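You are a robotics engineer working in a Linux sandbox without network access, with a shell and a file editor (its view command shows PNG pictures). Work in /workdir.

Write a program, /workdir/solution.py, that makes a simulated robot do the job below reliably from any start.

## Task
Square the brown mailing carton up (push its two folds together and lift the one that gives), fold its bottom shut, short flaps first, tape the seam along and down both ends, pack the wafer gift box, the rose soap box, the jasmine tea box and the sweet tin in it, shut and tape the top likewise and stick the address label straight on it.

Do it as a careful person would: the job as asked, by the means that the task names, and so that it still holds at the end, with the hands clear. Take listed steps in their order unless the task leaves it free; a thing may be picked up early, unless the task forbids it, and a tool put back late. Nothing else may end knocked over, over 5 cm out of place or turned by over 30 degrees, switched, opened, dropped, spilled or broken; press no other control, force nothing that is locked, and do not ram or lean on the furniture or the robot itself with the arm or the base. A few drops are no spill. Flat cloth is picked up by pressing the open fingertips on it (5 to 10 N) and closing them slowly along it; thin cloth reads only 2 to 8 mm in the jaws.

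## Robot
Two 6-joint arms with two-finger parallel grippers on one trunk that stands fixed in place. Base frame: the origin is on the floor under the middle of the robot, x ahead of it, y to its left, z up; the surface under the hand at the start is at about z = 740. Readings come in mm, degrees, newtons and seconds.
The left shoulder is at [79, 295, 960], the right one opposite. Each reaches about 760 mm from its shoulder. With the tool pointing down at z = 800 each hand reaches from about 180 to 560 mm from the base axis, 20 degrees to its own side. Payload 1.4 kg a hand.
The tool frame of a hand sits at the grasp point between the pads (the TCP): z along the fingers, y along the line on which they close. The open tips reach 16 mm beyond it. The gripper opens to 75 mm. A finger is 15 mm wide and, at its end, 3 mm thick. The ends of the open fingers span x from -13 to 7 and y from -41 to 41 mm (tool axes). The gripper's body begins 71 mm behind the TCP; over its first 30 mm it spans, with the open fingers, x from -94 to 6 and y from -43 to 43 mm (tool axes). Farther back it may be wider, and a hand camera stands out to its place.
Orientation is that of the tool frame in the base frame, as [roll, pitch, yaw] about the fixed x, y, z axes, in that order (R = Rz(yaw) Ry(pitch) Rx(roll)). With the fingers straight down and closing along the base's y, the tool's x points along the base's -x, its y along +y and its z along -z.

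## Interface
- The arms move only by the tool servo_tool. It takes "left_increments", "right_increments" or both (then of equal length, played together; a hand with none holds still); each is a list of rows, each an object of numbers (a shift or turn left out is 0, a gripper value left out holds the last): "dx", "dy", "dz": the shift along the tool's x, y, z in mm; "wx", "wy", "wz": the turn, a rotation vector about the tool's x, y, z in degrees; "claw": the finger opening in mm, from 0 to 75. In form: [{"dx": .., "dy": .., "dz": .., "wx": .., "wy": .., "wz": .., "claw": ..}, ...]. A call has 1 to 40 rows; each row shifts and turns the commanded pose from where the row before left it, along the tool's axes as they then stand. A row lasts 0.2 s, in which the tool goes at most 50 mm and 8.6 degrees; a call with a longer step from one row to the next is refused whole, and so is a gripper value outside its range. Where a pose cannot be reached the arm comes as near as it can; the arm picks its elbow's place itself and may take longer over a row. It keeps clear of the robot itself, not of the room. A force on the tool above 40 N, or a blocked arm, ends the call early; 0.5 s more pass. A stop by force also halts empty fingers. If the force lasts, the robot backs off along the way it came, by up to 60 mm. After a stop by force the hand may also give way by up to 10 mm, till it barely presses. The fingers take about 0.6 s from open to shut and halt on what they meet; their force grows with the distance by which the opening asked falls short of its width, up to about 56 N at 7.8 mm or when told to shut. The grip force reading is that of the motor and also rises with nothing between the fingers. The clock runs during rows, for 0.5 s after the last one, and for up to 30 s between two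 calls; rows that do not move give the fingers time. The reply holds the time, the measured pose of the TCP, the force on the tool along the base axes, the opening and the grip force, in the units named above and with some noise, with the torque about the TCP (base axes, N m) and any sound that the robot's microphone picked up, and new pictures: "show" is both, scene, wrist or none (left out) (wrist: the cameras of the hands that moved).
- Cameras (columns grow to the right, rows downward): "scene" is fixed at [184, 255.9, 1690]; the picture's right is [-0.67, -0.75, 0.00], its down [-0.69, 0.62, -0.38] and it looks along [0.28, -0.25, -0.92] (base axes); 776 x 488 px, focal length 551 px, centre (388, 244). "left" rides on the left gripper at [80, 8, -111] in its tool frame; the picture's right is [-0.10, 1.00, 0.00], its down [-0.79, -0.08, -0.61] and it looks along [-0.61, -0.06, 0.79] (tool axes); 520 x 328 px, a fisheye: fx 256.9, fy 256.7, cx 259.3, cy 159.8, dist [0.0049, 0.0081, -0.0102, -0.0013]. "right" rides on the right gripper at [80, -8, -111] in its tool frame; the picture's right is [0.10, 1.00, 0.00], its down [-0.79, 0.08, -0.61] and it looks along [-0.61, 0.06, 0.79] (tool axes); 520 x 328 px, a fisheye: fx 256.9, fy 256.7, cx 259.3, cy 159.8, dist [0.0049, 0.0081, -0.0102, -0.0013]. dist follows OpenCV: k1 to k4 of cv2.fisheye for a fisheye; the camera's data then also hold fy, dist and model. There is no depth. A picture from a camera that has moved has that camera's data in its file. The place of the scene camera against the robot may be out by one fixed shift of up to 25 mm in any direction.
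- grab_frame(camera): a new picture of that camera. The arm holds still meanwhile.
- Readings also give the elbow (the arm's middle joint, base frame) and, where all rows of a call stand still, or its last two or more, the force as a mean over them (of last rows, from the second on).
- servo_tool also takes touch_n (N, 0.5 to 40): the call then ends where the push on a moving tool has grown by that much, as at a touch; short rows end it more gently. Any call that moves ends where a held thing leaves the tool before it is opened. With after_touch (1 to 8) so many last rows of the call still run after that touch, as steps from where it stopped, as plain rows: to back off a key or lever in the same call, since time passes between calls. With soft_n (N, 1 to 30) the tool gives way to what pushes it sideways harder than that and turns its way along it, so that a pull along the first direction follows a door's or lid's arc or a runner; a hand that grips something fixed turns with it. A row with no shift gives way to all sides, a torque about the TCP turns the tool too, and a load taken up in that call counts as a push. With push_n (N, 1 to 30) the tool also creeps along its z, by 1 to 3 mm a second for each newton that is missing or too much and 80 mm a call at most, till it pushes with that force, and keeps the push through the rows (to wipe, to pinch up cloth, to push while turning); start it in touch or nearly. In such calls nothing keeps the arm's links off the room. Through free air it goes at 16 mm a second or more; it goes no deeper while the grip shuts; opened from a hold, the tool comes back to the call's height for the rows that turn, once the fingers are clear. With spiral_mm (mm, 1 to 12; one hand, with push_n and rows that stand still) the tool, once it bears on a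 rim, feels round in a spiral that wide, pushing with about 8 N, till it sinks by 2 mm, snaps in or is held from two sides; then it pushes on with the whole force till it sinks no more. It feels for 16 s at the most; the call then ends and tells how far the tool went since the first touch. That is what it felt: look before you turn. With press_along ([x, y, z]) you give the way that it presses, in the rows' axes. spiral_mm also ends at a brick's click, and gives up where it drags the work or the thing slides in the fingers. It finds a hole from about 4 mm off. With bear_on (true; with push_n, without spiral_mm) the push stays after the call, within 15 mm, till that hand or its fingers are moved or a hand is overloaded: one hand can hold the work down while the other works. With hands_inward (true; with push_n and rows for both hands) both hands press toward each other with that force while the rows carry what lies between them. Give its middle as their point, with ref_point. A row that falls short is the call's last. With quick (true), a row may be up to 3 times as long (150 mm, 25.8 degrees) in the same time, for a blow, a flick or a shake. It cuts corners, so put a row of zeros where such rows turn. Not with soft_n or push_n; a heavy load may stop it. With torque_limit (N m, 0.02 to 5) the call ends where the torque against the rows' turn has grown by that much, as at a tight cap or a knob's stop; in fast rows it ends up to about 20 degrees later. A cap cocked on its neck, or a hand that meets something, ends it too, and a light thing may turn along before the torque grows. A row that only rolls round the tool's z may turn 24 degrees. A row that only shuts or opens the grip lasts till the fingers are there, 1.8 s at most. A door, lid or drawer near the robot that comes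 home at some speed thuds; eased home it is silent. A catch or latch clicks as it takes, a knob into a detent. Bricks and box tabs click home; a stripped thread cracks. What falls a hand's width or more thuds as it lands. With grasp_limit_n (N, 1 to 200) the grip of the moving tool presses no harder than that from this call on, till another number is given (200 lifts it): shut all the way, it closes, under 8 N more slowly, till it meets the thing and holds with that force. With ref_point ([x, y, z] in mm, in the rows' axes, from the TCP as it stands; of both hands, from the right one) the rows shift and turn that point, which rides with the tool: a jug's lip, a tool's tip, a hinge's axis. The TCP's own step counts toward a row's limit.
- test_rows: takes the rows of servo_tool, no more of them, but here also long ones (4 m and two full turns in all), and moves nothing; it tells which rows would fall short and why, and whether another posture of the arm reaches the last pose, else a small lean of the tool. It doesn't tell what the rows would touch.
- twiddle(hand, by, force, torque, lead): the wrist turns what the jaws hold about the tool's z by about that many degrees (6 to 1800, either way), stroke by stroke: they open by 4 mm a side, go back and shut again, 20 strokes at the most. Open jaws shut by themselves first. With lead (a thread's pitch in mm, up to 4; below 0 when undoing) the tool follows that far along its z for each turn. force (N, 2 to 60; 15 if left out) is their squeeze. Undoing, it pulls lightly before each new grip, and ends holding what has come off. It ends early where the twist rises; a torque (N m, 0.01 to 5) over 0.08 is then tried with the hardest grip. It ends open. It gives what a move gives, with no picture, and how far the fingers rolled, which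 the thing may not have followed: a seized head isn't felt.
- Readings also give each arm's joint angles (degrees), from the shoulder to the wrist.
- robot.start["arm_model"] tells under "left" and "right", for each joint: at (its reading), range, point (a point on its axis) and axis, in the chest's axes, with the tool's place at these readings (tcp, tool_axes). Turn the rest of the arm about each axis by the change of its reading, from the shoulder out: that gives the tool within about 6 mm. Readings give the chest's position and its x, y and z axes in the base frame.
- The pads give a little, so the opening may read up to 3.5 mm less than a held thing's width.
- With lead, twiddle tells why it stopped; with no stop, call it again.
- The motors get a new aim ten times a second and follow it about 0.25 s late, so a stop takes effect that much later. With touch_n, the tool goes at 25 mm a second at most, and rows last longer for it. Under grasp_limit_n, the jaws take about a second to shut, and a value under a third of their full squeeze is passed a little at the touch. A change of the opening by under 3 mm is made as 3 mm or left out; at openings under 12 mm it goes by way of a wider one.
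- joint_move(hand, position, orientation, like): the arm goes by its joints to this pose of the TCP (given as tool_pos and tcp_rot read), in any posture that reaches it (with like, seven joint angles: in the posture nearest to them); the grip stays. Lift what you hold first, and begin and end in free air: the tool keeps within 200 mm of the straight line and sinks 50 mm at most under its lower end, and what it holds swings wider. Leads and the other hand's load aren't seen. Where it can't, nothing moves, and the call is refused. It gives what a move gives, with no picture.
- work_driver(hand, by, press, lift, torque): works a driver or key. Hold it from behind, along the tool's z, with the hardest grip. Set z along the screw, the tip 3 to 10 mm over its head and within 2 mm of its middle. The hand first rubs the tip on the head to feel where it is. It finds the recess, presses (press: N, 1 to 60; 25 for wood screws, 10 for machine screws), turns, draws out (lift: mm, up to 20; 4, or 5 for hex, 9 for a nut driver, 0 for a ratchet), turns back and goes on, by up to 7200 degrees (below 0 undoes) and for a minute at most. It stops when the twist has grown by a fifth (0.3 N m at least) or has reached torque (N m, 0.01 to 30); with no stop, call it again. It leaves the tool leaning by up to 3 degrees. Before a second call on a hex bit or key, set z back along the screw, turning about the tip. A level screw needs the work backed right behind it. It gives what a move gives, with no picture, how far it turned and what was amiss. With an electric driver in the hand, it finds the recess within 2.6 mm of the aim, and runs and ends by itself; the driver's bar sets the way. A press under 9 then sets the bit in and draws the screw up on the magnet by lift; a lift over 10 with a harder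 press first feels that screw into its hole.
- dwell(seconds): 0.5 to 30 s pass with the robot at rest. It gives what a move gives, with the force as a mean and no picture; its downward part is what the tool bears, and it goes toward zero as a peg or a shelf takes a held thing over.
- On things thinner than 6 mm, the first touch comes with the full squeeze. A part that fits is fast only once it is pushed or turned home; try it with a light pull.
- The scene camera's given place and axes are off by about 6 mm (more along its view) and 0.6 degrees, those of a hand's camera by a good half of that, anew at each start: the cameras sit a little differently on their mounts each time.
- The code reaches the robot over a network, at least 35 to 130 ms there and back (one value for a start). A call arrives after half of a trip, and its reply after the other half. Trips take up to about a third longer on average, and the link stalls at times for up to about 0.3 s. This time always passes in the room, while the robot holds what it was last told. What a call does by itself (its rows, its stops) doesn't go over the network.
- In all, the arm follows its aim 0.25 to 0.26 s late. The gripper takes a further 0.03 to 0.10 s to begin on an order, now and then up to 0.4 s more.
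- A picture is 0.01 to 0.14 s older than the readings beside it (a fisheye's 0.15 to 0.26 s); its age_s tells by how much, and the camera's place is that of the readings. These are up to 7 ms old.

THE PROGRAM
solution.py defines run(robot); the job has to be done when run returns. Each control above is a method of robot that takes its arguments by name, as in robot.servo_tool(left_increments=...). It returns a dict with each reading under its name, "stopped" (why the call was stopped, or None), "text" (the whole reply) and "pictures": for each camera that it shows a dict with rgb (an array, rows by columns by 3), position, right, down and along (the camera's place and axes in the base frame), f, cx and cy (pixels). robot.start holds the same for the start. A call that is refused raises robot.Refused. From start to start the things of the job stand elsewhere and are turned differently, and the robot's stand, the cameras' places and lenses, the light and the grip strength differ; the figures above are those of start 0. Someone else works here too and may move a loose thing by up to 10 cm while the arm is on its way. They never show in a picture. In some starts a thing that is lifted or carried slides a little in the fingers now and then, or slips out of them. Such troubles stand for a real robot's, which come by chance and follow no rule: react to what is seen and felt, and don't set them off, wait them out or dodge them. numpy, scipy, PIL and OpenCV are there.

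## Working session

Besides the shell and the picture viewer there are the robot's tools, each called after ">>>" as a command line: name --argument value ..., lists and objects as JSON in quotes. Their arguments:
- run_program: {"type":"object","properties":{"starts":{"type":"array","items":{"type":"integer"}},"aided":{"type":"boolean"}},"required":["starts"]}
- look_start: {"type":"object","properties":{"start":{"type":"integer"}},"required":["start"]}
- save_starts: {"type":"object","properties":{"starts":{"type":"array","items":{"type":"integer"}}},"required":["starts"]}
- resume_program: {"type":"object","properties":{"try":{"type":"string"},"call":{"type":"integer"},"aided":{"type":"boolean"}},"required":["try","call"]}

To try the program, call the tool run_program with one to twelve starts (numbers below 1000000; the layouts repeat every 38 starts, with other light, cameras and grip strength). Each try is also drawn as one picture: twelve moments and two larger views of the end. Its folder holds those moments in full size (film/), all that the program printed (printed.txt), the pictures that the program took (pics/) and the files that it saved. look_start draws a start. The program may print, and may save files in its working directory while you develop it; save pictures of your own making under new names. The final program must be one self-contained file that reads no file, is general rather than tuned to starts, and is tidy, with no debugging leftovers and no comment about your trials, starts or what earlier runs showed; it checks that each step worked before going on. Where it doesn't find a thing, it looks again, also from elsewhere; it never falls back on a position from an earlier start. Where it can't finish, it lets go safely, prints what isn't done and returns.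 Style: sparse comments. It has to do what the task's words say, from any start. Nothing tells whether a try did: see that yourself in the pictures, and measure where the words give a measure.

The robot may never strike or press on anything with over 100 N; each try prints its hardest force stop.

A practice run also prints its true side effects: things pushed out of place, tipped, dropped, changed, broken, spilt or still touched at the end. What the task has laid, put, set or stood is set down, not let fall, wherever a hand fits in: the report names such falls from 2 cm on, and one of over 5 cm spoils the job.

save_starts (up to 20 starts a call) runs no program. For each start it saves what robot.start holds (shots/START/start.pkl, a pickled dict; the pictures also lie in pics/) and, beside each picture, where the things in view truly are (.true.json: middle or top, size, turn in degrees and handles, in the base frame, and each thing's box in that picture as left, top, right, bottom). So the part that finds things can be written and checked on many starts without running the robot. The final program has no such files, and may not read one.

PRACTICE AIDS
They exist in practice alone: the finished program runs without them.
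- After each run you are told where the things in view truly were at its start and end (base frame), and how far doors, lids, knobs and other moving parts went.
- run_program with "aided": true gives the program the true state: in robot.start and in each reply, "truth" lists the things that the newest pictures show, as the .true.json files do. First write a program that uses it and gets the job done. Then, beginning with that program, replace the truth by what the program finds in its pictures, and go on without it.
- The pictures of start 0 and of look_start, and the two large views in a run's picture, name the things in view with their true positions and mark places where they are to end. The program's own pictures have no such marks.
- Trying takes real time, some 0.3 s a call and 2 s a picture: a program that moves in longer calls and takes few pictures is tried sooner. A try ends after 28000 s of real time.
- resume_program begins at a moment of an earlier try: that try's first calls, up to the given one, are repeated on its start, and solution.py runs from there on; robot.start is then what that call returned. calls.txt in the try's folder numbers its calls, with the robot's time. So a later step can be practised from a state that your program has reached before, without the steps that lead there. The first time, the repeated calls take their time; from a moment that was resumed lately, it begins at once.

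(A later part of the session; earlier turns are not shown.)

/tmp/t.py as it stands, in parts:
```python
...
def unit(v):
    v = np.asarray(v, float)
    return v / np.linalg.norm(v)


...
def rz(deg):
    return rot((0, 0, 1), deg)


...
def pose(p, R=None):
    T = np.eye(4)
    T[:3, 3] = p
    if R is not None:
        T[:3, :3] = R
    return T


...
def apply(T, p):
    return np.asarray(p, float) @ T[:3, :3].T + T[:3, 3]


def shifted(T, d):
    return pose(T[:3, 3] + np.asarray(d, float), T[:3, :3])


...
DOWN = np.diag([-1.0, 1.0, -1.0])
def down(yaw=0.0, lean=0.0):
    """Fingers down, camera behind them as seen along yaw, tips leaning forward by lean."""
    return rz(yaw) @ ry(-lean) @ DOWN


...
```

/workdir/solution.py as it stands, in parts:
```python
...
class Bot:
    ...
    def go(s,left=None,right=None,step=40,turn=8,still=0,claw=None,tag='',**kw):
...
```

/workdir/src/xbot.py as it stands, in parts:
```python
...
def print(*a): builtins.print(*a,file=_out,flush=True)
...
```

View /workdir/v/a.png

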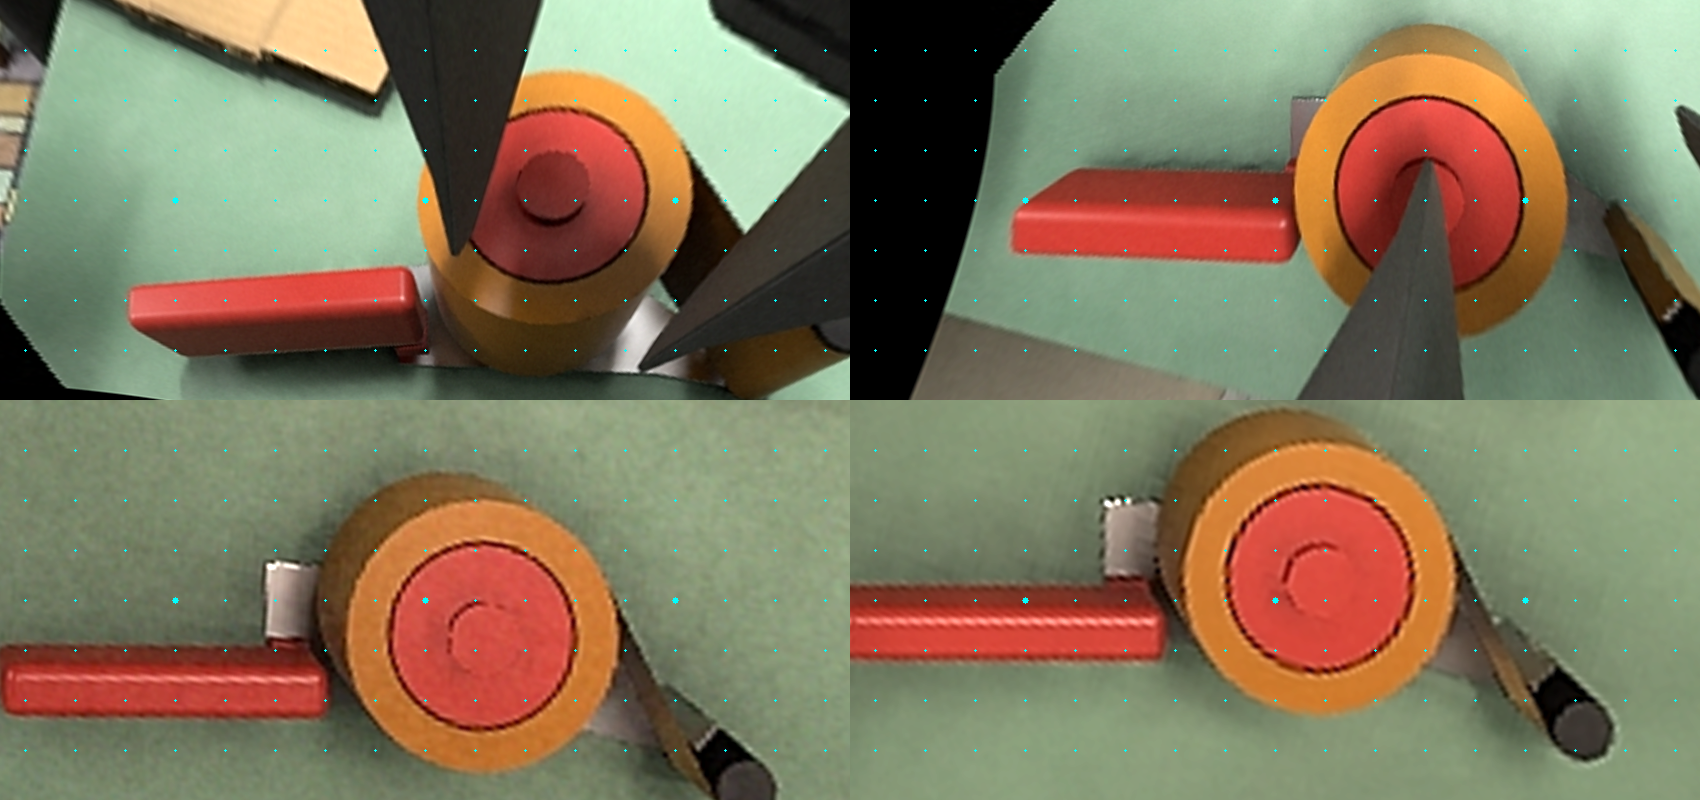

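```bash
cd /workdir && ls && ls runs src && cat src/base.py src/cam.py
```

```text
dev.py
kin.py
mont.py
order.txt
pics
runs
shots
show.py
solution.py
src
start0
v
xb.py
runs:
003_start0
004_start0
005_start0
006_start0
007_start0
008_start0
009_start0
010_start0
011_start0

src:
base.py
cam.py
x.py
x1.py
xbot.py
import numpy as np
import cv2
from scipy.spatial.transform import Rotation as Rot

HANDS = ("left", "right")
SIDE = {"left": 1.0, "right": -1.0}
UP = np.array([0.0, 0.0, 1.0])


def vec(*a):
    return np.array(a, float)


def unit(v):
    v = np.asarray(v, float)
    return v / np.linalg.norm(v)


def rot(axis, deg):
    return Rot.from_rotvec(unit(axis) * np.radians(deg)).as_matrix()


def rx(deg):
    return rot((1, 0, 0), deg)


def ry(deg):
    return rot((0, 1, 0), deg)


def rz(deg):
    return rot((0, 0, 1), deg)


def rotvec(R):
    return np.degrees(Rot.from_matrix(R).as_rotvec())


def wrap(a, period=360.0):
    return (a + period / 2) % period - period / 2


def pose(p, R=None):
    T = np.eye(4)
    T[:3, 3] = p
    if R is not None:
        T[:3, :3] = R
    return T


def inv(T):
    return pose(-T[:3, :3].T @ T[:3, 3], T[:3, :3].T)


def apply(T, p):
    return np.asarray(p, float) @ T[:3, :3].T + T[:3, 3]


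def shifted(T, d):
    return pose(T[:3, 3] + np.asarray(d, float), T[:3, :3])


def blend(A, B, s):
    w = Rot.from_matrix(A[:3, :3].T @ B[:3, :3]).as_rotvec()
    return pose(A[:3, 3] * (1 - s) + B[:3, 3] * s, A[:3, :3] @ Rot.from_rotvec(w * s).as_matrix())


def gap(A, B):
    return np.linalg.norm(A[:3, 3] - B[:3, 3]), np.linalg.norm(rotvec(A[:3, :3].T @ B[:3, :3]))


def axes(z, x):
    """Tool axes with the fingers along z and the camera's side as near to x as may be."""
    z = unit(z)
    x = unit(np.asarray(x, float) - z * np.dot(x, z))
    return np.column_stack([x, np.cross(z, x), z])


DOWN = np.diag([-1.0, 1.0, -1.0])


def down(yaw=0.0, lean=0.0):
    """Fingers down, camera behind them as seen along yaw, tips leaning forward by lean."""
    return rz(yaw) @ ry(-lean) @ DOWN


# ---------------------------------------------------------------- arm model

UPPER, FORE, WRIST = 264.0, float(np.hypot(245, 60)), 74.0
FORE_BEND = float(np.degrees(np.arctan2(60, 245)))
TOOL = vec(44, 0, 166.3)
Q_LO = vec(-148, -88, 2, -88, 2, -118)
Q_HI = vec(148, 118, 175, 88, 178, 118)


def joints_of(hand, reading):
    q = np.array(reading, float)[[0, 1, 3, 4, 5, 6]]
    if hand == "left":
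        q[0], q[4], q[5] = -q[0], 180 - q[4], -q[5]
    return q


def chain(hand, q):
    """Tool pose, and the place and axis of each joint."""
    base = vec(60, 300 * SIDE[hand], 960)
    R1 = rz(q[0])
    shoulder = base + R1 @ vec(20, 0, 0)
    elbow = shoulder + R1 @ ry(q[1]) @ vec(0, 0, UPPER)
    wrist = elbow + R1 @ ry(q[1] + q[2] - FORE_BEND) @ vec(0, 0, FORE)
    R4 = R1 @ ry(q[1] + q[2] + q[3] - 180)
    cross = wrist - R4[:, 2] * WRIST
    R = R4 @ rx(90 - q[4]) @ rz(-q[5]) @ DOWN
    places = np.array([base, shoulder, elbow, wrist, cross, cross])
    turns = np.array([UP, R1[:, 1], R1[:, 1], R1[:, 1], -R4[:, 0], R[:, 2]])
    return pose(cross + R @ TOOL, R), places, turns


def solve(hand, T):
    """Joint angles for a pose, and how far (degrees) they stay inside their ranges."""
    R = T[:3, :3]
    d = T[:3, 3] - R @ TOOL - vec(60, 300 * SIDE[hand], 960)
    q1 = np.degrees(np.arctan2(d[1], d[0]))
    M = rz(-q1) @ R @ DOWN
    roll = np.degrees(np.arcsin(np.clip(-M[1, 2], -1, 1)))
    pitch = np.degrees(np.arctan2(M[0, 2], M[2, 2]))
    pitch = wrap(pitch + 60) - 60
    q6 = -np.degrees(np.arctan2(M[1, 0], M[1, 1]))
    r = np.hypot(d[0], d[1]) - 20 + WRIST * np.sin(np.radians(pitch))
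    z = d[2] + WRIST * np.cos(np.radians(pitch))
    reach = np.hypot(r, z)
    c = (reach ** 2 - UPPER ** 2 - FORE ** 2) / (2 * UPPER * FORE)
    bend = np.arccos(np.clip(c, -1, 1))
    q2 = np.degrees(np.arctan2(r, z) - np.arctan2(FORE * np.sin(bend), UPPER + FORE * np.cos(bend)))
    q3 = np.degrees(bend) + FORE_BEND
    q = vec(q1, q2, q3, pitch + 180 - q2 - q3, 90 - roll, q6)
    spare = min((q - Q_LO).min(), (Q_HI - q).min(), (UPPER + FORE - 6 - reach) * 0.5)
    return q, spare


def read_pose(reply, hand):
    return pose(reply[hand + "_tool_pos"], Rot.from_euler("xyz", reply[hand + "_tcp_rot"], degrees=True).as_matrix())


# ---------------------------------------------------------------- cameras

class View:
    """A picture with its camera; T takes camera axes (right, down, along) to the base frame."""

    def __init__(self, pic):
        self.rgb = np.ascontiguousarray(pic["rgb"])
        u, _, vt = np.linalg.svd(np.column_stack([pic["right"], pic["down"], pic["along"]]))
        self.T = pose(pic["position"], u @ vt)
        self.f = vec(pic["f"], pic.get("fy", pic["f"]))
        self.c = vec(pic["cx"], pic["cy"])
        self.k = np.array(pic["dist"], float) if pic.get("model") == "fisheye" else None
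        self.h, self.w = self.rgb.shape[:2]

    def bent(self, t):
        k, t2 = self.k, t * t
        return t * (1 + t2 * (k[0] + t2 * (k[1] + t2 * (k[2] + t2 * k[3]))))

    def project(self, p, T=None):
        T = self.T if T is None else T
        c = (np.asarray(p, float) - T[:3, 3]) @ T[:3, :3]
        if self.k is None:
            return c[..., :2] / np.maximum(c[..., 2:], 1.0) * self.f + self.c
        r = np.maximum(np.hypot(c[..., 0], c[..., 1]), 1e-9)
        t = np.arctan2(r, c[..., 2])
        d = self.bent(np.minimum(t, 1.3)) + np.maximum(t - 1.3, 0)
        return c[..., :2] * (d / r)[..., None] * self.f + self.c

    def rays(self, px):
        n = (np.asarray(px, float) - self.c) / self.f
        if self.k is None:
            d = np.concatenate([n, np.ones(n.shape[:-1] + (1,))], -1)
            d /= np.linalg.norm(d, axis=-1, keepdims=True)
        else:
            r = np.maximum(np.linalg.norm(n, axis=-1), 1e-9)
            grid = np.linspace(0, 1.35, 400)
            t = np.interp(r, self.bent(grid), grid)
            d = np.concatenate([n * (np.sin(t) / r)[..., None], np.cos(t)[..., None]], -1)
        return d @ self.T[:3, :3].T

    def on_level(self, px, z):
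        d = self.rays(px)
        return self.T[:3, 3] + d * ((z - self.T[2, 3]) / np.minimum(d[..., 2:], -1e-3))
```

```bash
cd /workdir && cat src/xbot.py src/x.py xb.py show.py dev.py mont.py
```

```text
import pickle,time,builtins
_out=open('out.txt','w')
def print(*a): builtins.print(*a,file=_out,flush=True)
np.set_printoptions(precision=1,suppress=True,linewidth=170)
class Bot:
    def __init__(s,robot):
        s.r=robot; s.last=robot.start
        s.cmd={h:read_pose(robot.start,h) for h in HANDS}
        s.log=[]; s.T={}
        s.note(robot.start)
    def note(s,r):
        if "t" in r: s.last=r
        s.log.append(dict(r,cmd=dict(s.cmd)))
        if r.get('pictures'):
            s.fresh={t['name'].replace('brown mailing carton','c'):t for t in r.get('truth') or []}
            s.T.update(s.fresh)
    def at(s,h): return read_pose(s.last,h)
    def state(s):
        print('    TRUTH',' '.join('%s=%d'%(''.join(w[0] for w in n.split()[1:]),t['now']) for n,t in sorted(s.fresh.items()) if 'now' in t),[(n,t.get('centre',t.get('top')),t.get('yaw'),t.get('tilt')) for n,t in s.fresh.items() if n in('c','red tape gun')])
    def pic(s,*cams):
        f={}
        for c in cams: s.note(s.r.grab_frame(camera=c)); f.update(s.fresh)
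        s.fresh=f; s.state()
    def go(s,left=None,right=None,step=40,turn=8,still=0,claw=None,tag='',**kw):
        tg={h:(T if isinstance(T,list) else [T]) for h,T in (('left',left),('right',right)) if T is not None}
        m=max(len(v) for v in tg.values())
        P={h:[s.cmd[h]] for h in tg}
        for k in range(m):
            n=1
            for h in tg:
                d,a=gap(P[h][-1],tg[h][min(k,len(tg[h])-1)]); n=max(n,int(np.ceil(max(d/step,a/turn))))
            for h in tg:
                A=P[h][-1]; P[h]+=[blend(A,tg[h][min(k,len(tg[h])-1)],(i+1)/n) for i in range(n)]
        for h in tg:
            P[h]+=[P[h][-1]]*still
            sp=[solve(h,T) for T in P[h]]; k=int(np.argmin([x[1] for x in sp]))
            if sp[k][1]<0: print('!! unreachable',h,k,len(sp),sp[k])
        N=len(P[h])-1
        for i0 in range(0,N,40):
            rows={}
            for h in tg:
                L=[]
                for i in range(i0,min(N,i0+40)):
                    D=inv(P[h][i])@P[h][i+1]; w=rotvec(D[:3,:3])
                    L.append(dict(dx=D[0,3],dy=D[1,3],dz=D[2,3],wx=w[0],wy=w[1],wz=w[2]))
                    c=claw.get(h) if isinstance(claw,dict) else claw
                    if c is not None: L[-1]['claw']=c
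                rows[h+'_increments']=L; s.cmd[h]=P[h][min(N,i0+40)]
            k2=dict(kw)
            if i0+40<N: k2.pop('show',None)
            r=s.r.servo_tool(**rows,**k2)
            extra=[l for l in r['text'].split('\n') if not l.startswith(('left_','right_','chest','t:','left joints','right joints'))]
            odd=r['stopped'] or 'out of reach' in r['text']
            if odd:
                for h in tg:
                    M=read_pose(r,h); Q=[blend(P[h][i],P[h][i+1],f) for i in range(i0,min(N,i0+40)) for f in np.linspace(0,1,6)]
                    s.cmd[h]=min(Q,key=lambda T:np.dot(gap(T,M),(1,2)))
            s.note(r)
            if extra or odd: print('  TEXT',r['stopped'],[e[:250] for e in extra if 'png' not in e])
            if odd: break
        for h in tg:
            M=read_pose(r,h)
            print('#%d'%(len(s.log)-1),tag,h[0],'t',r['t'],M[:3,3],'err',M[:3,3]-s.cmd[h][:3,3],rotvec(M[:3,:3]@s.cmd[h][:3,:3].T),'F',np.array(r.get(h+'_mean force') or r[h+'_contact_force']),'op',r[h+'_opening'])
        if r.get('pictures'): s.state()
        return r
def run(robot):
    b=Bot(robot)
    try: main(b)
    finally: pickle.dump(b.log,open('log.pkl','wb'))
C=pose((394,28,740),rz(-16))
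def tipT(phi,delta,gam,sgn,y=0,r=58,lift=0,back=0):
    B=C@pose((125-back,0,lift),ry(phi))@pose((-125,0,0))
    F=B@pose((-50.5,y-4,153),ry(delta))   # flap along -x
    z=vec(np.cos(np.radians(gam)),np.sin(np.radians(gam)),0)
    return F@pose((-r,0,0),axes(z,sgn*np.cross(UP,z)))
def main(b):
    g,s=45,-1
    T=tipT(0,25,g,s); p=tipT(0,5,g,s)[:3,3]; T=pose(p,T[:3,:3])
    b.go(right=T@pose((0,0,-75)),claw=50)
    b.go(right=[T],step=20,still=2,show='both')
    b.go(right=tipT(0,25,g,s),step=10,claw=0,still=3,show='both')
    for phi,d in ((15,25),(30,25),(45,20),(60,10)):
        b.go(right=tipT(phi,d,g,s),step=15,still=1,show='scene')
    b.go(right=tipT(70,5,g,s,lift=25,back=60),step=15,still=1,show='scene')
    b.go(right=tipT(90,-5,g,s,lift=35,back=190),step=15,still=3,show='scene')
    b.go(right=tipT(90,-5,g,s,lift=0,back=190),step=10,still=3,show='scene')
    b.go(right=b.cmd['right'],claw=40,still=3,show='scene')
import sys,pickle,glob,re,os,numpy as np
src=''.join(open(f'src/{f}.py').read() for f in ['base','cam','xbot','x'])
if len(sys.argv)>1:
    d=sorted(glob.glob(f'runs/{int(sys.argv[1]):03d}_*'))[0]; n=int(sys.argv[2])
    L=pickle.load(open(d+'/log.pkl','rb'))
    r=L[n]; print('resume at t',r['t'])
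    src=src.replace("s.log=[]; s.T={}","s.log=[None]*%d; s.T={}; s.cmd={h:np.array(T) for h,T in %r.items()}"%(n,{h:T.tolist() for h,T in r['cmd'].items()}))
open('solution.py','w').write(src)
ns={}
import io,collections
exec(src.replace("_out=open('out.txt','w')","import io; _out=io.StringIO()").replace("pickle.dump(b.log,open('log.pkl','wb'))","pass"),ns)
class Fake:
    def __init__(s):
        s.start=dict(r if len(sys.argv)>1 else pickle.load(open('shots/0/start.pkl','rb'))); s.start.pop('cmd',None)
    def rep(s,**k):
        o=dict(s.start,stopped=None,text='')
        for h in ('left','right'):
            T=s.b.cmd[h]; o[h+'_tool_pos']=T[:3,3]; o[h+'_tcp_rot']=ns['Rot'].from_matrix(T[:3,:3]).as_euler('xyz',degrees=True)
        return o
    servo_tool=grab_frame=dwell=rep
f=Fake(); f.b=ns['Bot'](f)
try: ns['main'](f.b)
except Exception as e:
    import traceback; traceback.print_exc()
t=ns['_out'].getvalue().split('\n')
for i,l in enumerate(t):
    if l.startswith('!!'): print(l, next((x[:6] for x in t[i:] if x.startswith('#')),''))
print('dry run done')
import sys,glob,cv2
from mont import mont
# show.py run cols scale idx...   (idx into the sorted picture list; negative ok)
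d=sorted(glob.glob(f'runs/{int(sys.argv[1]):03d}_*'))[0]
fs=sorted(glob.glob(d+'/pics/*.png'))
sel=[]
for a in sys.argv[4:]:
    if ':' in a:
        i,j=a.split(':'); sel+=fs[int(i) if i else None:int(j) if j else None]
    elif '_' in a: sel+=[f for f in fs if a in f.split('/')[-1]]
    else: sel.append(fs[int(a)])
ims=[]
for f in sel:
    i=cv2.imread(f)
    if 'scene' in f: i=i[80:408,170:690]
    ims.append(i)
cv2.imwrite('v/a.png',mont(ims,int(sys.argv[2]),float(sys.argv[3]),[f.split('/')[-1][:-4] for f in sel]))
import pickle,json,glob,os,sys
from mont import mont
for _f in open('/workdir/order.txt').read().split():
    exec(compile(open(f'/workdir/src/{_f}.py').read(),f'src/{_f}.py','exec'))
np.set_printoptions(precision=1,suppress=True,linewidth=170)
def box_edges(c,size,yaw):
    P=np.array([[x,y,z] for x in(-1,1) for y in(-1,1) for z in(-1,1)])*np.array(size)/2
    P=P@rz(yaw).T+c
    return [(P[i],P[j]) for i in range(8) for j in range(i) if bin(i^j).count('1')==1]
def draw(v,edges,scale=2,img=None,col=(255,0,255),T=None):
    if img is None: img=cv2.resize(v.rgb[...,::-1],None,fx=scale,fy=scale,interpolation=cv2.INTER_CUBIC)
    for a,b in edges:
        p=(v.project(np.linspace(a,b,12),T)+0.5)*scale-0.5
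        cv2.polylines(img,[np.round(np.clip(p,-1e4,1e4)*16).astype(np.int32)],False,col,1,cv2.LINE_AA,4)
    return img
def truth0(s):
    T={}
    for c in ['scene','left','right']:
        for t in json.load(open(f'/workdir/shots/{s%38}/pics/000_{c}.true.json'))['things']: T[t['name']]=t
    return T
import sys,cv2,numpy as np
def mont(files,cols,scale=1.0,labels=None):
    ims=[cv2.imread(f) if isinstance(f,str) else f for f in files]
    h=max(i.shape[0] for i in ims); w=max(i.shape[1] for i in ims)
    out=[]
    for k,i in enumerate(ims):
        c=np.zeros((h,w,3),np.uint8); c[:i.shape[0],:i.shape[1]]=i
        c=cv2.resize(c,None,fx=scale,fy=scale,interpolation=cv2.INTER_AREA if scale<1 else cv2.INTER_CUBIC)
        if labels: cv2.putText(c,str(labels[k]),(4,16),0,0.5,(0,255,255),1)
        out.append(c)
    while len(out)%cols: out.append(np.zeros_like(out[0]))
    return np.vstack([np.hstack(out[i:i+cols]) for i in range(0,len(out),cols)])
if __name__=='__main__':
    o,cols,scale=sys.argv[1],int(sys.argv[2]),float(sys.argv[3])
    fs=sys.argv[4:]
    cv2.imwrite(o,mont(fs,cols,scale,[f.split('/')[-1][:-4] if 'shots' not in f else f.split('/')[1] for f in fs]))
```

View /workdir/start0/pics/000_scene.png

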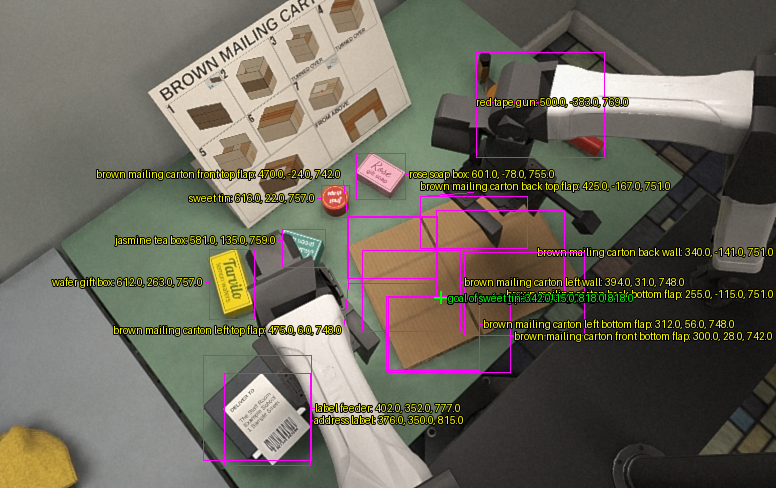

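```bash
cd /workdir && python3 -c "
import json
for c in ['scene','right','left']:
    d=json.load(open(f'shots/0/pics/000_{c}.true.json'))
    print(c,{k:v for k,v in d.items() if k!='things'})
    for t in d['things']: print('  ',t)
" | cut -c1-420 | head -60; ls runs/011_start0 runs/011_start0/film
```

```text
scene {'time_s': 0.0}
   {'name': 'wafer gift box', 'centre': [612.0, 263.0, 757.0], 'size': [110.0, 50.0, 34.0], 'yaw': 159.0, 'tilt': 0, 'foot_top_z': [740.0, 774.0], 'box': [209, 249, 254, 319]}
   {'name': 'brown mailing carton inside', 'top': [342.0, 15.0, 818.0], 'size': [198.0, 138.0], 'yaw': -107.0}
   {'name': 'rose soap box', 'centre': [601.0, -78.0, 755.0], 'size': [80.0, 52.0, 30.0], 'yaw': -165.0, 'tilt': 0, 'foot_top_z': [740.0, 770.0], 'box': [356, 153, 405, 199]}
   {'name': 'jasmine tea box', 'centre': [581.0, 135.0, 759.0], 'size': [75.0, 50.0, 38.0], 'yaw': 31.0, 'tilt': 0, 'foot_top_z': [740.0, 778.0], 'box': [282, 229, 325, 267]}
   {'name': 'sweet tin', 'centre': [616.0, 22.0, 757.0], 'size': [52.0, 52.0, 35.0], 'yaw': 54.0, 'tilt': 0, 'foot_top_z': [740.0, 775.0], 'box': [321, 185, 349, 217]}
   {'name': 'address label', 'centre': [376.0, 350.0, 815.0], 'size': [76.0, 114.0, 0.0], 'yaw': -86.0, 'tilt': 0, 'foot_top_z': [814.0, 816.0], 'box': [224, 373, 310, 465]}
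   {'name': 'brown mailing carton back wall', 'centre': [340.0, -141.0, 751.0], 'moves': 'turns', 'axis': [-0.96, 0.3, 0.0], 'pivot': [309.0, -241.0, 749.0], 'now': 178.0, 'shut_open': [90.0, 0.0], 'box': [436, 210, 564, 298]}
   {'name': 'brown mailing carton back bottom flap', 'centre': [255.0, -115.0, 751.0], 'handles': [[217.0, -138.0, 751.0]], 'moves': 'turns', 'axis': [-0.3, -0.96, 0.0], 'pivot': [292.0, -126.0, 751.0], 'now': 0.0, 'shut_open': [90.0, 0.0], 'box': [464, 252, 584, 335]}
   {'name': 'label feeder', 'centre': [402.0, 352.0, 777.0], 'size': [120.0, 118.0, 75.0], 'yaw': -86.0, 'tilt': 0, 'foot_top_z': [740.0, 815.0], 'box': [203, 355, 311, 460]}
   {'name': 'brown mailing carton back top flap', 'centre': [425.0, -167.0, 751.0], 'handles': [[454.0, -176.0, 751.0]], 'moves': 'turns', 'axis': [0.3, 0.96, 0.0], 'pivot': [389.0, -156.0, 751.0], 'now': 0.0, 'shut_open': [90.0, 0.0], 'box': [420, 196, 527, 248]}
   {'name': 'brown mailing carton front bottom flap', 'centre': [300.0, 28.0, 742.0], 'handles': [[281.0, 70.0, 742.0]], 'moves': 'turns', 'axis': [0.3, 0.96, 0.0], 'pivot': [336.0, 17.0, 742.0], 'now': 0.0, 'shut_open': [90.0, 0.0], 'box': [388, 297, 510, 372]}
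   {'name': 'brown mailing carton left wall', 'centre': [394.0, 31.0, 748.0], 'moves': 'turns', 'axis': [-0.96, 0.3, 0.0], 'pivot': [371.0, -41.0, 749.0], 'now': 2.0, 'shut_open': [90.0, 0.0], 'box': [362, 250, 460, 331]}
   {'name': 'brown mailing carton left bottom flap', 'centre': [312.0, 56.0, 748.0], 'handles': [[277.0, 42.0, 749.0]], 'moves': 'turns', 'axis': [-0.3, -0.95, 0.03], 'pivot': [349.0, 45.0, 748.0], 'now': 0.0, 'shut_open': [90.0, 0.0], 'box': [386, 296, 479, 370]}
   {'name': 'brown mailing carton front top flap', 'centre': [470.0, -24.0, 742.0], 'handles': [[498.0, -33.0, 742.0]], 'moves': 'turns', 'axis': [-0.3, -0.96, 0.0], 'pivot': [433.0, -13.0, 742.0], 'now': 0.0, 'shut_open': [90.0, 0.0], 'box': [347, 216, 437, 278]}
   {'name': 'brown mailing carton left top flap', 'centre': [475.0, 6.0, 748.0], 'handles': [[503.0, -3.0, 748.0]], 'moves': 'turns', 'axis': [0.3, 0.95, -0.03], 'pivot': [438.0, 17.0, 748.0], 'now': 0.0, 'shut_open': [90.0, 0.0], 'box': [348, 217, 436, 283]}
   {'name': 'red tape gun', 'centre': [500.0, -383.0, 769.0], 'size': [307.0, 125.0, 58.0], 'yaw': 11.0, 'tilt': 0, 'foot_top_z': [740.0, 798.0], 'handles': [[412.0, -418.0, 769.0]], 'box': [476, 52, 604, 157]}
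right {'time_s': 0.0}
   {'name': 'wafer gift box', 'centre': [612.0, 263.0, 757.0], 'size': [110.0, 50.0, 34.0], 'yaw': 159.0, 'tilt': 0, 'foot_top_z': [740.0, 774.0], 'box': [405, 200, 444, 242]}
   {'name': 'brown mailing carton inside', 'top': [342.0, 15.0, 818.0], 'size': [198.0, 138.0], 'yaw': -107.0}
   {'name': 'rose soap box', 'centre': [601.0, -78.0, 755.0], 'size': [80.0, 52.0, 30.0], 'yaw': -165.0, 'tilt': 0, 'foot_top_z': [740.0, 770.0], 'box': [241, 201, 279, 244]}
   {'name': 'jasmine tea box', 'centre': [581.0, 135.0, 759.0], 'size': [75.0, 50.0, 38.0], 'yaw': 31.0, 'tilt': 0, 'foot_top_z': [740.0, 778.0]}
   {'name': 'sweet tin', 'centre': [616.0, 22.0, 757.0], 'size': [52.0, 52.0, 35.0], 'yaw': 54.0, 'tilt': 0, 'foot_top_z': [740.0, 775.0], 'box': [298, 215, 323, 247]}
   {'name': 'address label', 'centre': [376.0, 350.0, 815.0], 'size': [76.0, 114.0, 0.0], 'yaw': -86.0, 'tilt': 0, 'foot_top_z': [814.0, 816.0], 'box': [487, 120, 532, 180]}
   {'name': 'brown mailing carton back wall', 'centre': [340.0, -141.0, 751.0], 'moves': 'turns', 'axis': [-0.96, 0.3, 0.0], 'pivot': [309.0, -241.0, 749.0], 'now': 178.0, 'shut_open': [90.0, 0.0], 'box': [140, 9, 322, 137]}
   {'name': 'brown mailing carton back bottom flap', 'centre': [255.0, -115.0, 751.0], 'handles': [[217.0, -138.0, 751.0]], 'moves': 'turns', 'axis': [-0.3, -0.96, 0.0], 'pivot': [292.0, -126.0, 751.0], 'now': 0.0, 'shut_open': [90.0, 0.0], 'box': [157, -43, 349, 73]}
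   {'name': 'label feeder', 'centre': [402.0, 352.0, 777.0], 'size': [120.0, 118.0, 75.0], 'yaw': -86.0, 'tilt': 0, 'foot_top_z': [740.0, 815.0], 'box': [454, 117, 529, 194]}
   {'name': 'brown mailing carton back top flap', 'centre': [425.0, -167.0, 751.0], 'handles': [[454.0, -176.0, 751.0]], 'moves': 'turns', 'axis': [0.3, 0.96, 0.0], 'pivot': [389.0, -156.0, 751.0], 'now': 0.0, 'shut_open': [90.0, 0.0], 'box': [138, 83, 284, 174]}
   {'name': 'brown mailing carton front bottom flap', 'centre': [300.0, 28.0, 742.0], 'handles': [[281.0, 70.0, 742.0]], 'moves': 'turns', 'axis': [0.3, 0.96, 0.0], 'pivot': [336.0, 17.0, 742.0], 'now': 0.0, 'shut_open': [90.0, 0.0], 'box': [314, 15, 426, 80]}
   {'name': 'brown mailing carton left wall', 'centre': [394.0, 31.0, 748.0], 'moves': 'turns', 'axis': [-0.96, 0.3, 0.0], 'pivot': [371.0, -41.0, 749.0], 'now': 2.0, 'shut_open': [90.0, 0.0], 'box': [287, 72, 403, 164]}
   {'name': 'brown mailing carton left bottom flap', 'centre': [312.0, 56.0, 748.0], 'handles': [[277.0, 42.0, 749.0]], 'moves': 'turns', 'axis': [-0.3, -0.95, 0.03], 'pivot': [349.0, 45.0, 748.0], 'now': 0.0, 'shut_open': [90.0, 0.0], 'box': [316, 19, 429, 117]}
   {'name': 'brown mailing carton front top flap', 'centre': [470.0, -24.0, 742.0], 'handles': [[498.0, -33.0, 742.0]], 'moves': 'turns', 'axis': [-0.3, -0.96, 0.0], 'pivot': [433.0, -13.0, 742.0], 'now': 0.0, 'shut_open': [90.0, 0.0], 'box': [266, 133, 289, 173]}
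   {'name': 'brown mailing carton left top flap', 'centre': [475.0, 6.0, 748.0], 'handles': [[503.0, -3.0, 748.0]], 'moves': 'turns', 'axis': [0.3, 0.95, -0.03], 'pivot': [438.0, 17.0, 748.0], 'now': 0.0, 'shut_open': [90.0, 0.0], 'box': [268, 133, 368, 190]}
   {'name': 'red tape gun', 'centre': [500.0, -383.0, 769.0], 'size': [307.0, 125.0, 58.0], 'yaw': 11.0, 'tilt': 0, 'foot_top_z': [740.0, 798.0], 'handles': [[412.0, -418.0, 769.0]], 'box': [38, 75, 135, 243]}
left {'time_s': 0.0}
   {'name': 'wafer gift box', 'centre': [612.0, 263.0, 757.0], 'size': [110.0, 50.0, 34.0], 'yaw': 159.0, 'tilt': 0, 'foot_top_z': [740.0, 774.0], 'box': [272, 187, 318, 241]}
   {'name': 'brown mailing carton inside', 'top': [342.0, 15.0, 818.0], 'size': [198.0, 138.0], 'yaw': -107.0}
   {'name': 'rose soap box', 'centre': [601.0, -78.0, 755.0], 'size': [80.0, 52.0, 30.0], 'yaw': -165.0, 'tilt': 0, 'foot_top_z': [740.0, 770.0], 'box': [103, 200, 134, 231]}
   {'name': 'jasmine tea box', 'centre': [581.0, 135.0, 759.0], 'size': [75.0, 50.0, 38.0], 'yaw': 31.0, 'tilt': 0, 'foot_top_z': [740.0, 778.0], 'box': [203, 188, 245, 235]}
   {'name': 'sweet tin', 'centre': [616.0, 22.0, 757.0], 'size': [52.0, 52.0, 35.0], 'yaw': 54.0, 'tilt': 0, 'foot_top_z': [740.0, 775.0]}
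   {'name': 'address label', 'centre': [376.0, 350.0, 815.0], 'size': [76.0, 114.0, 0.0], 'yaw': -86.0, 'tilt': 0, 'foot_top_z': [814.0, 816.0], 'box': [331, 52, 403, 152]}
   {'name': 'brown mailing carton back wall', 'centre': [340.0, -141.0, 751.0], 'moves': 'turns', 'axis': [-0.96, 0.3, 0.0], 'pivot': [309.0, -241.0, 749.0], 'now': 178.0, 'shut_open': [90.0, 0.0], 'box': [-3, 65, 102, 152]}
   {'name': 'brown mailing carton back bottom flap', 'centre': [255.0, -115.0, 751.0], 'handles': [[217.0, -138.0, 751.0]], 'moves': 'turns', 'axis': [-0.3, -0.96, 0.0], 'pivot': [292.0, -126.0, 751.0], 'now': 0.0, 'shut_open': [90.0, 0.0], 'box': [-14, 12, 98, 114]}
   {'name': 'label feeder', 'centre': [402.0, 352.0, 777.0], 'size': [120.0, 118.0, 75.0], 'yaw': -86.0, 'tilt': 0, 'foot_top_z': [740.0, 815.0], 'box': [302, 67, 413, 173]}
   {'name': 'brown mailing carton back top flap', 'centre': [425.0, -167.0, 751.0], 'handles': [[454.0, -176.0, 751.0]], 'moves': 'turns', 'axis': [0.3, 0.96, 0.0], 'pivot': [389.0, -156.0, 751.0], 'now': 0.0, 'shut_open': [90.0, 0.0], 'box': [16, 132, 102, 182]}
   {'name': 'brown mailing carton front bottom flap', 'centre': [300.0, 28.0, 742.0], 'handles': [[281.0, 70.0, 742.0]], 'moves': 'turns', 'axis': [0.3, 0.96, 0.0], 'pivot': [336.0, 17.0, 742.0], 'now': 0.0, 'shut_open': [90.0, 0.0], 'box': [44, 18, 185, 111]}
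   {'name': 'brown mailing carton left wall', 'centre': [394.0, 31.0, 748.0], 'moves': 'turns', 'axis': [-0.96, 0.3, 0.0], 'pivot': [371.0, -41.0, 749.0], 'now': 2.0, 'shut_open': [90.0, 0.0], 'box': [82, 86, 181, 158]}
   {'name': 'brown mailing carton left bottom flap', 'centre': [312.0, 56.0, 748.0], 'handles': [[277.0, 42.0, 749.0]], 'moves': 'turns', 'axis': [-0.3, -0.95, 0.03], 'pivot': [349.0, 45.0, 748.0], 'now': 0.0, 'shut_open': [90.0, 0.0], 'box': [73, 30, 182, 111]}
   {'name': 'brown mailing carton front top flap', 'centre': [470.0, -24.0, 742.0], 'handles': [[498.0, -33.0, 742.0]], 'moves': 'turns', 'axis': [-0.3, -0.96, 0.0], 'pivot': [433.0, -13.0, 742.0], 'now': 0.0, 'shut_open': [90.0, 0.0], 'box': [94, 150, 103, 179]}
   {'name': 'brown mailing carton left top flap', 'centre': [475.0, 6.0, 748.0], 'handles': [[503.0, -3.0, 748.0]], 'moves': 'turns', 'axis': [0.3, 0.95, -0.03], 'pivot': [438.0, 17.0, 748.0], 'now': 0.0, 'shut_open': [90.0, 0.0], 'box': [96, 146, 177, 190]}
   {'name': 'red tape gun', 'centre': [500.0, -383.0, 769.0], 'size': [307.0, 125.0, 58.0], 'yaw': 11.0, 'tilt': 0, 'foot_top_z': [740.0, 798.0], 'handles': [[412.0, -418.0, 769.0]], 'box': [-25, 143, 52, 249]}
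runs/011_start0:
calls.txt
film
film.png
log.pkl
out.txt
pics
printed.txt
solution.py

runs/011_start0/film:
00_38s.png
01_43s.png
02_49s.png
03_51s.png
04_53s.png
05_55s.png
06_58s.png
07_59s.png
08_61s.png
09_63s.png
10_65s.png
11_65s.png
```

```bash
cd /workdir && ls runs/003_start0/pics v | head -80; cat runs/003_start0/calls.txt | cut -c1-200 | head -30
```

```text
v:
a.png
b.png
1 1.1 s servo_tool
2 2.3 s servo_tool
3 3.5 s servo_tool
4 6.2 s servo_tool
5 8.2 s servo_tool
6 9.6 s servo_tool
7 12.7 s servo_tool
8 15.5 s servo_tool
9 18.6 s servo_tool
10 22.1 s servo_tool
11 23.6 s servo_tool
12 24.9 s servo_tool
13 25.8 s servo_tool
14 26.6 s servo_toolls: cannot access 'runs/003_start0/pics': No such file or directory
```

```bash
cd /workdir && cp src/x.py src/x011.py && cat > src/x.py <<'E'
G=pose((500,-383,769),rz(11))
CAM=pose((80,-8,-111),np.column_stack([unit((.1,1,0)),unit((-.79,.08,-.61)),unit((-.61,.06,.79))]))
def look(target,R,dist):
    c=np.asarray(target)-R@CAM[:3,2]*dist
    return pose(c-R@CAM[:3,3],R)
def main(b):
    head=apply(G,(120,-30,0))
    b.go(right=[pose((400,-380,950),down(0,10)),look(apply(G,(40,0,0)),down(0,0),300)],still=3,show='both')
    b.go(right=look(head,down(90,-15),210),still=3,show='wrist')
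    b.go(right=look(head,down(90,15),210),still=3,show='wrist')
    b.go(right=look(head,down(-80,0),210),still=3,show='wrist')
    H=G@pose((-55,-17.3,0),DOWN)
    b.go(right=[shifted(b.cmd['right'],(-50,0,30)),shifted(H,(0,0,80))],still=3,show='wrist')
    b.go(right=H,step=20,still=3,show='wrist')
    b.go(right=H,claw=0,still=4,show='wrist')
    b.go(right=shifted(H,(0,0,100)),step=15,still=4,show='both')
E
python3 xb.py
```

```text
!! unreachable right 12 16 (array([ -3.7,  79.9,  13.8,  85.4, 105. , -93.8]), np.float64(-23.210425449064644)) #2  r 
!! unreachable right 4 8 (array([ -14.9,   80.5,   13.8,   89.6,   75.5, -105.4]), np.float64(-35.259527452194106)) #3  r 
!! unreachable right 0 26 (array([ -14.9,   80.5,   13.8,   89.6,   75.5, -105.4]), np.float64(-35.259527452194106)) #4  r 
!! unreachable right 0 18 (array([-8.8, 79.2, 13.8, 87.1, 90. , 71.2]), np.float64(-22.270766782859653)) #5  r 
dry run done
```

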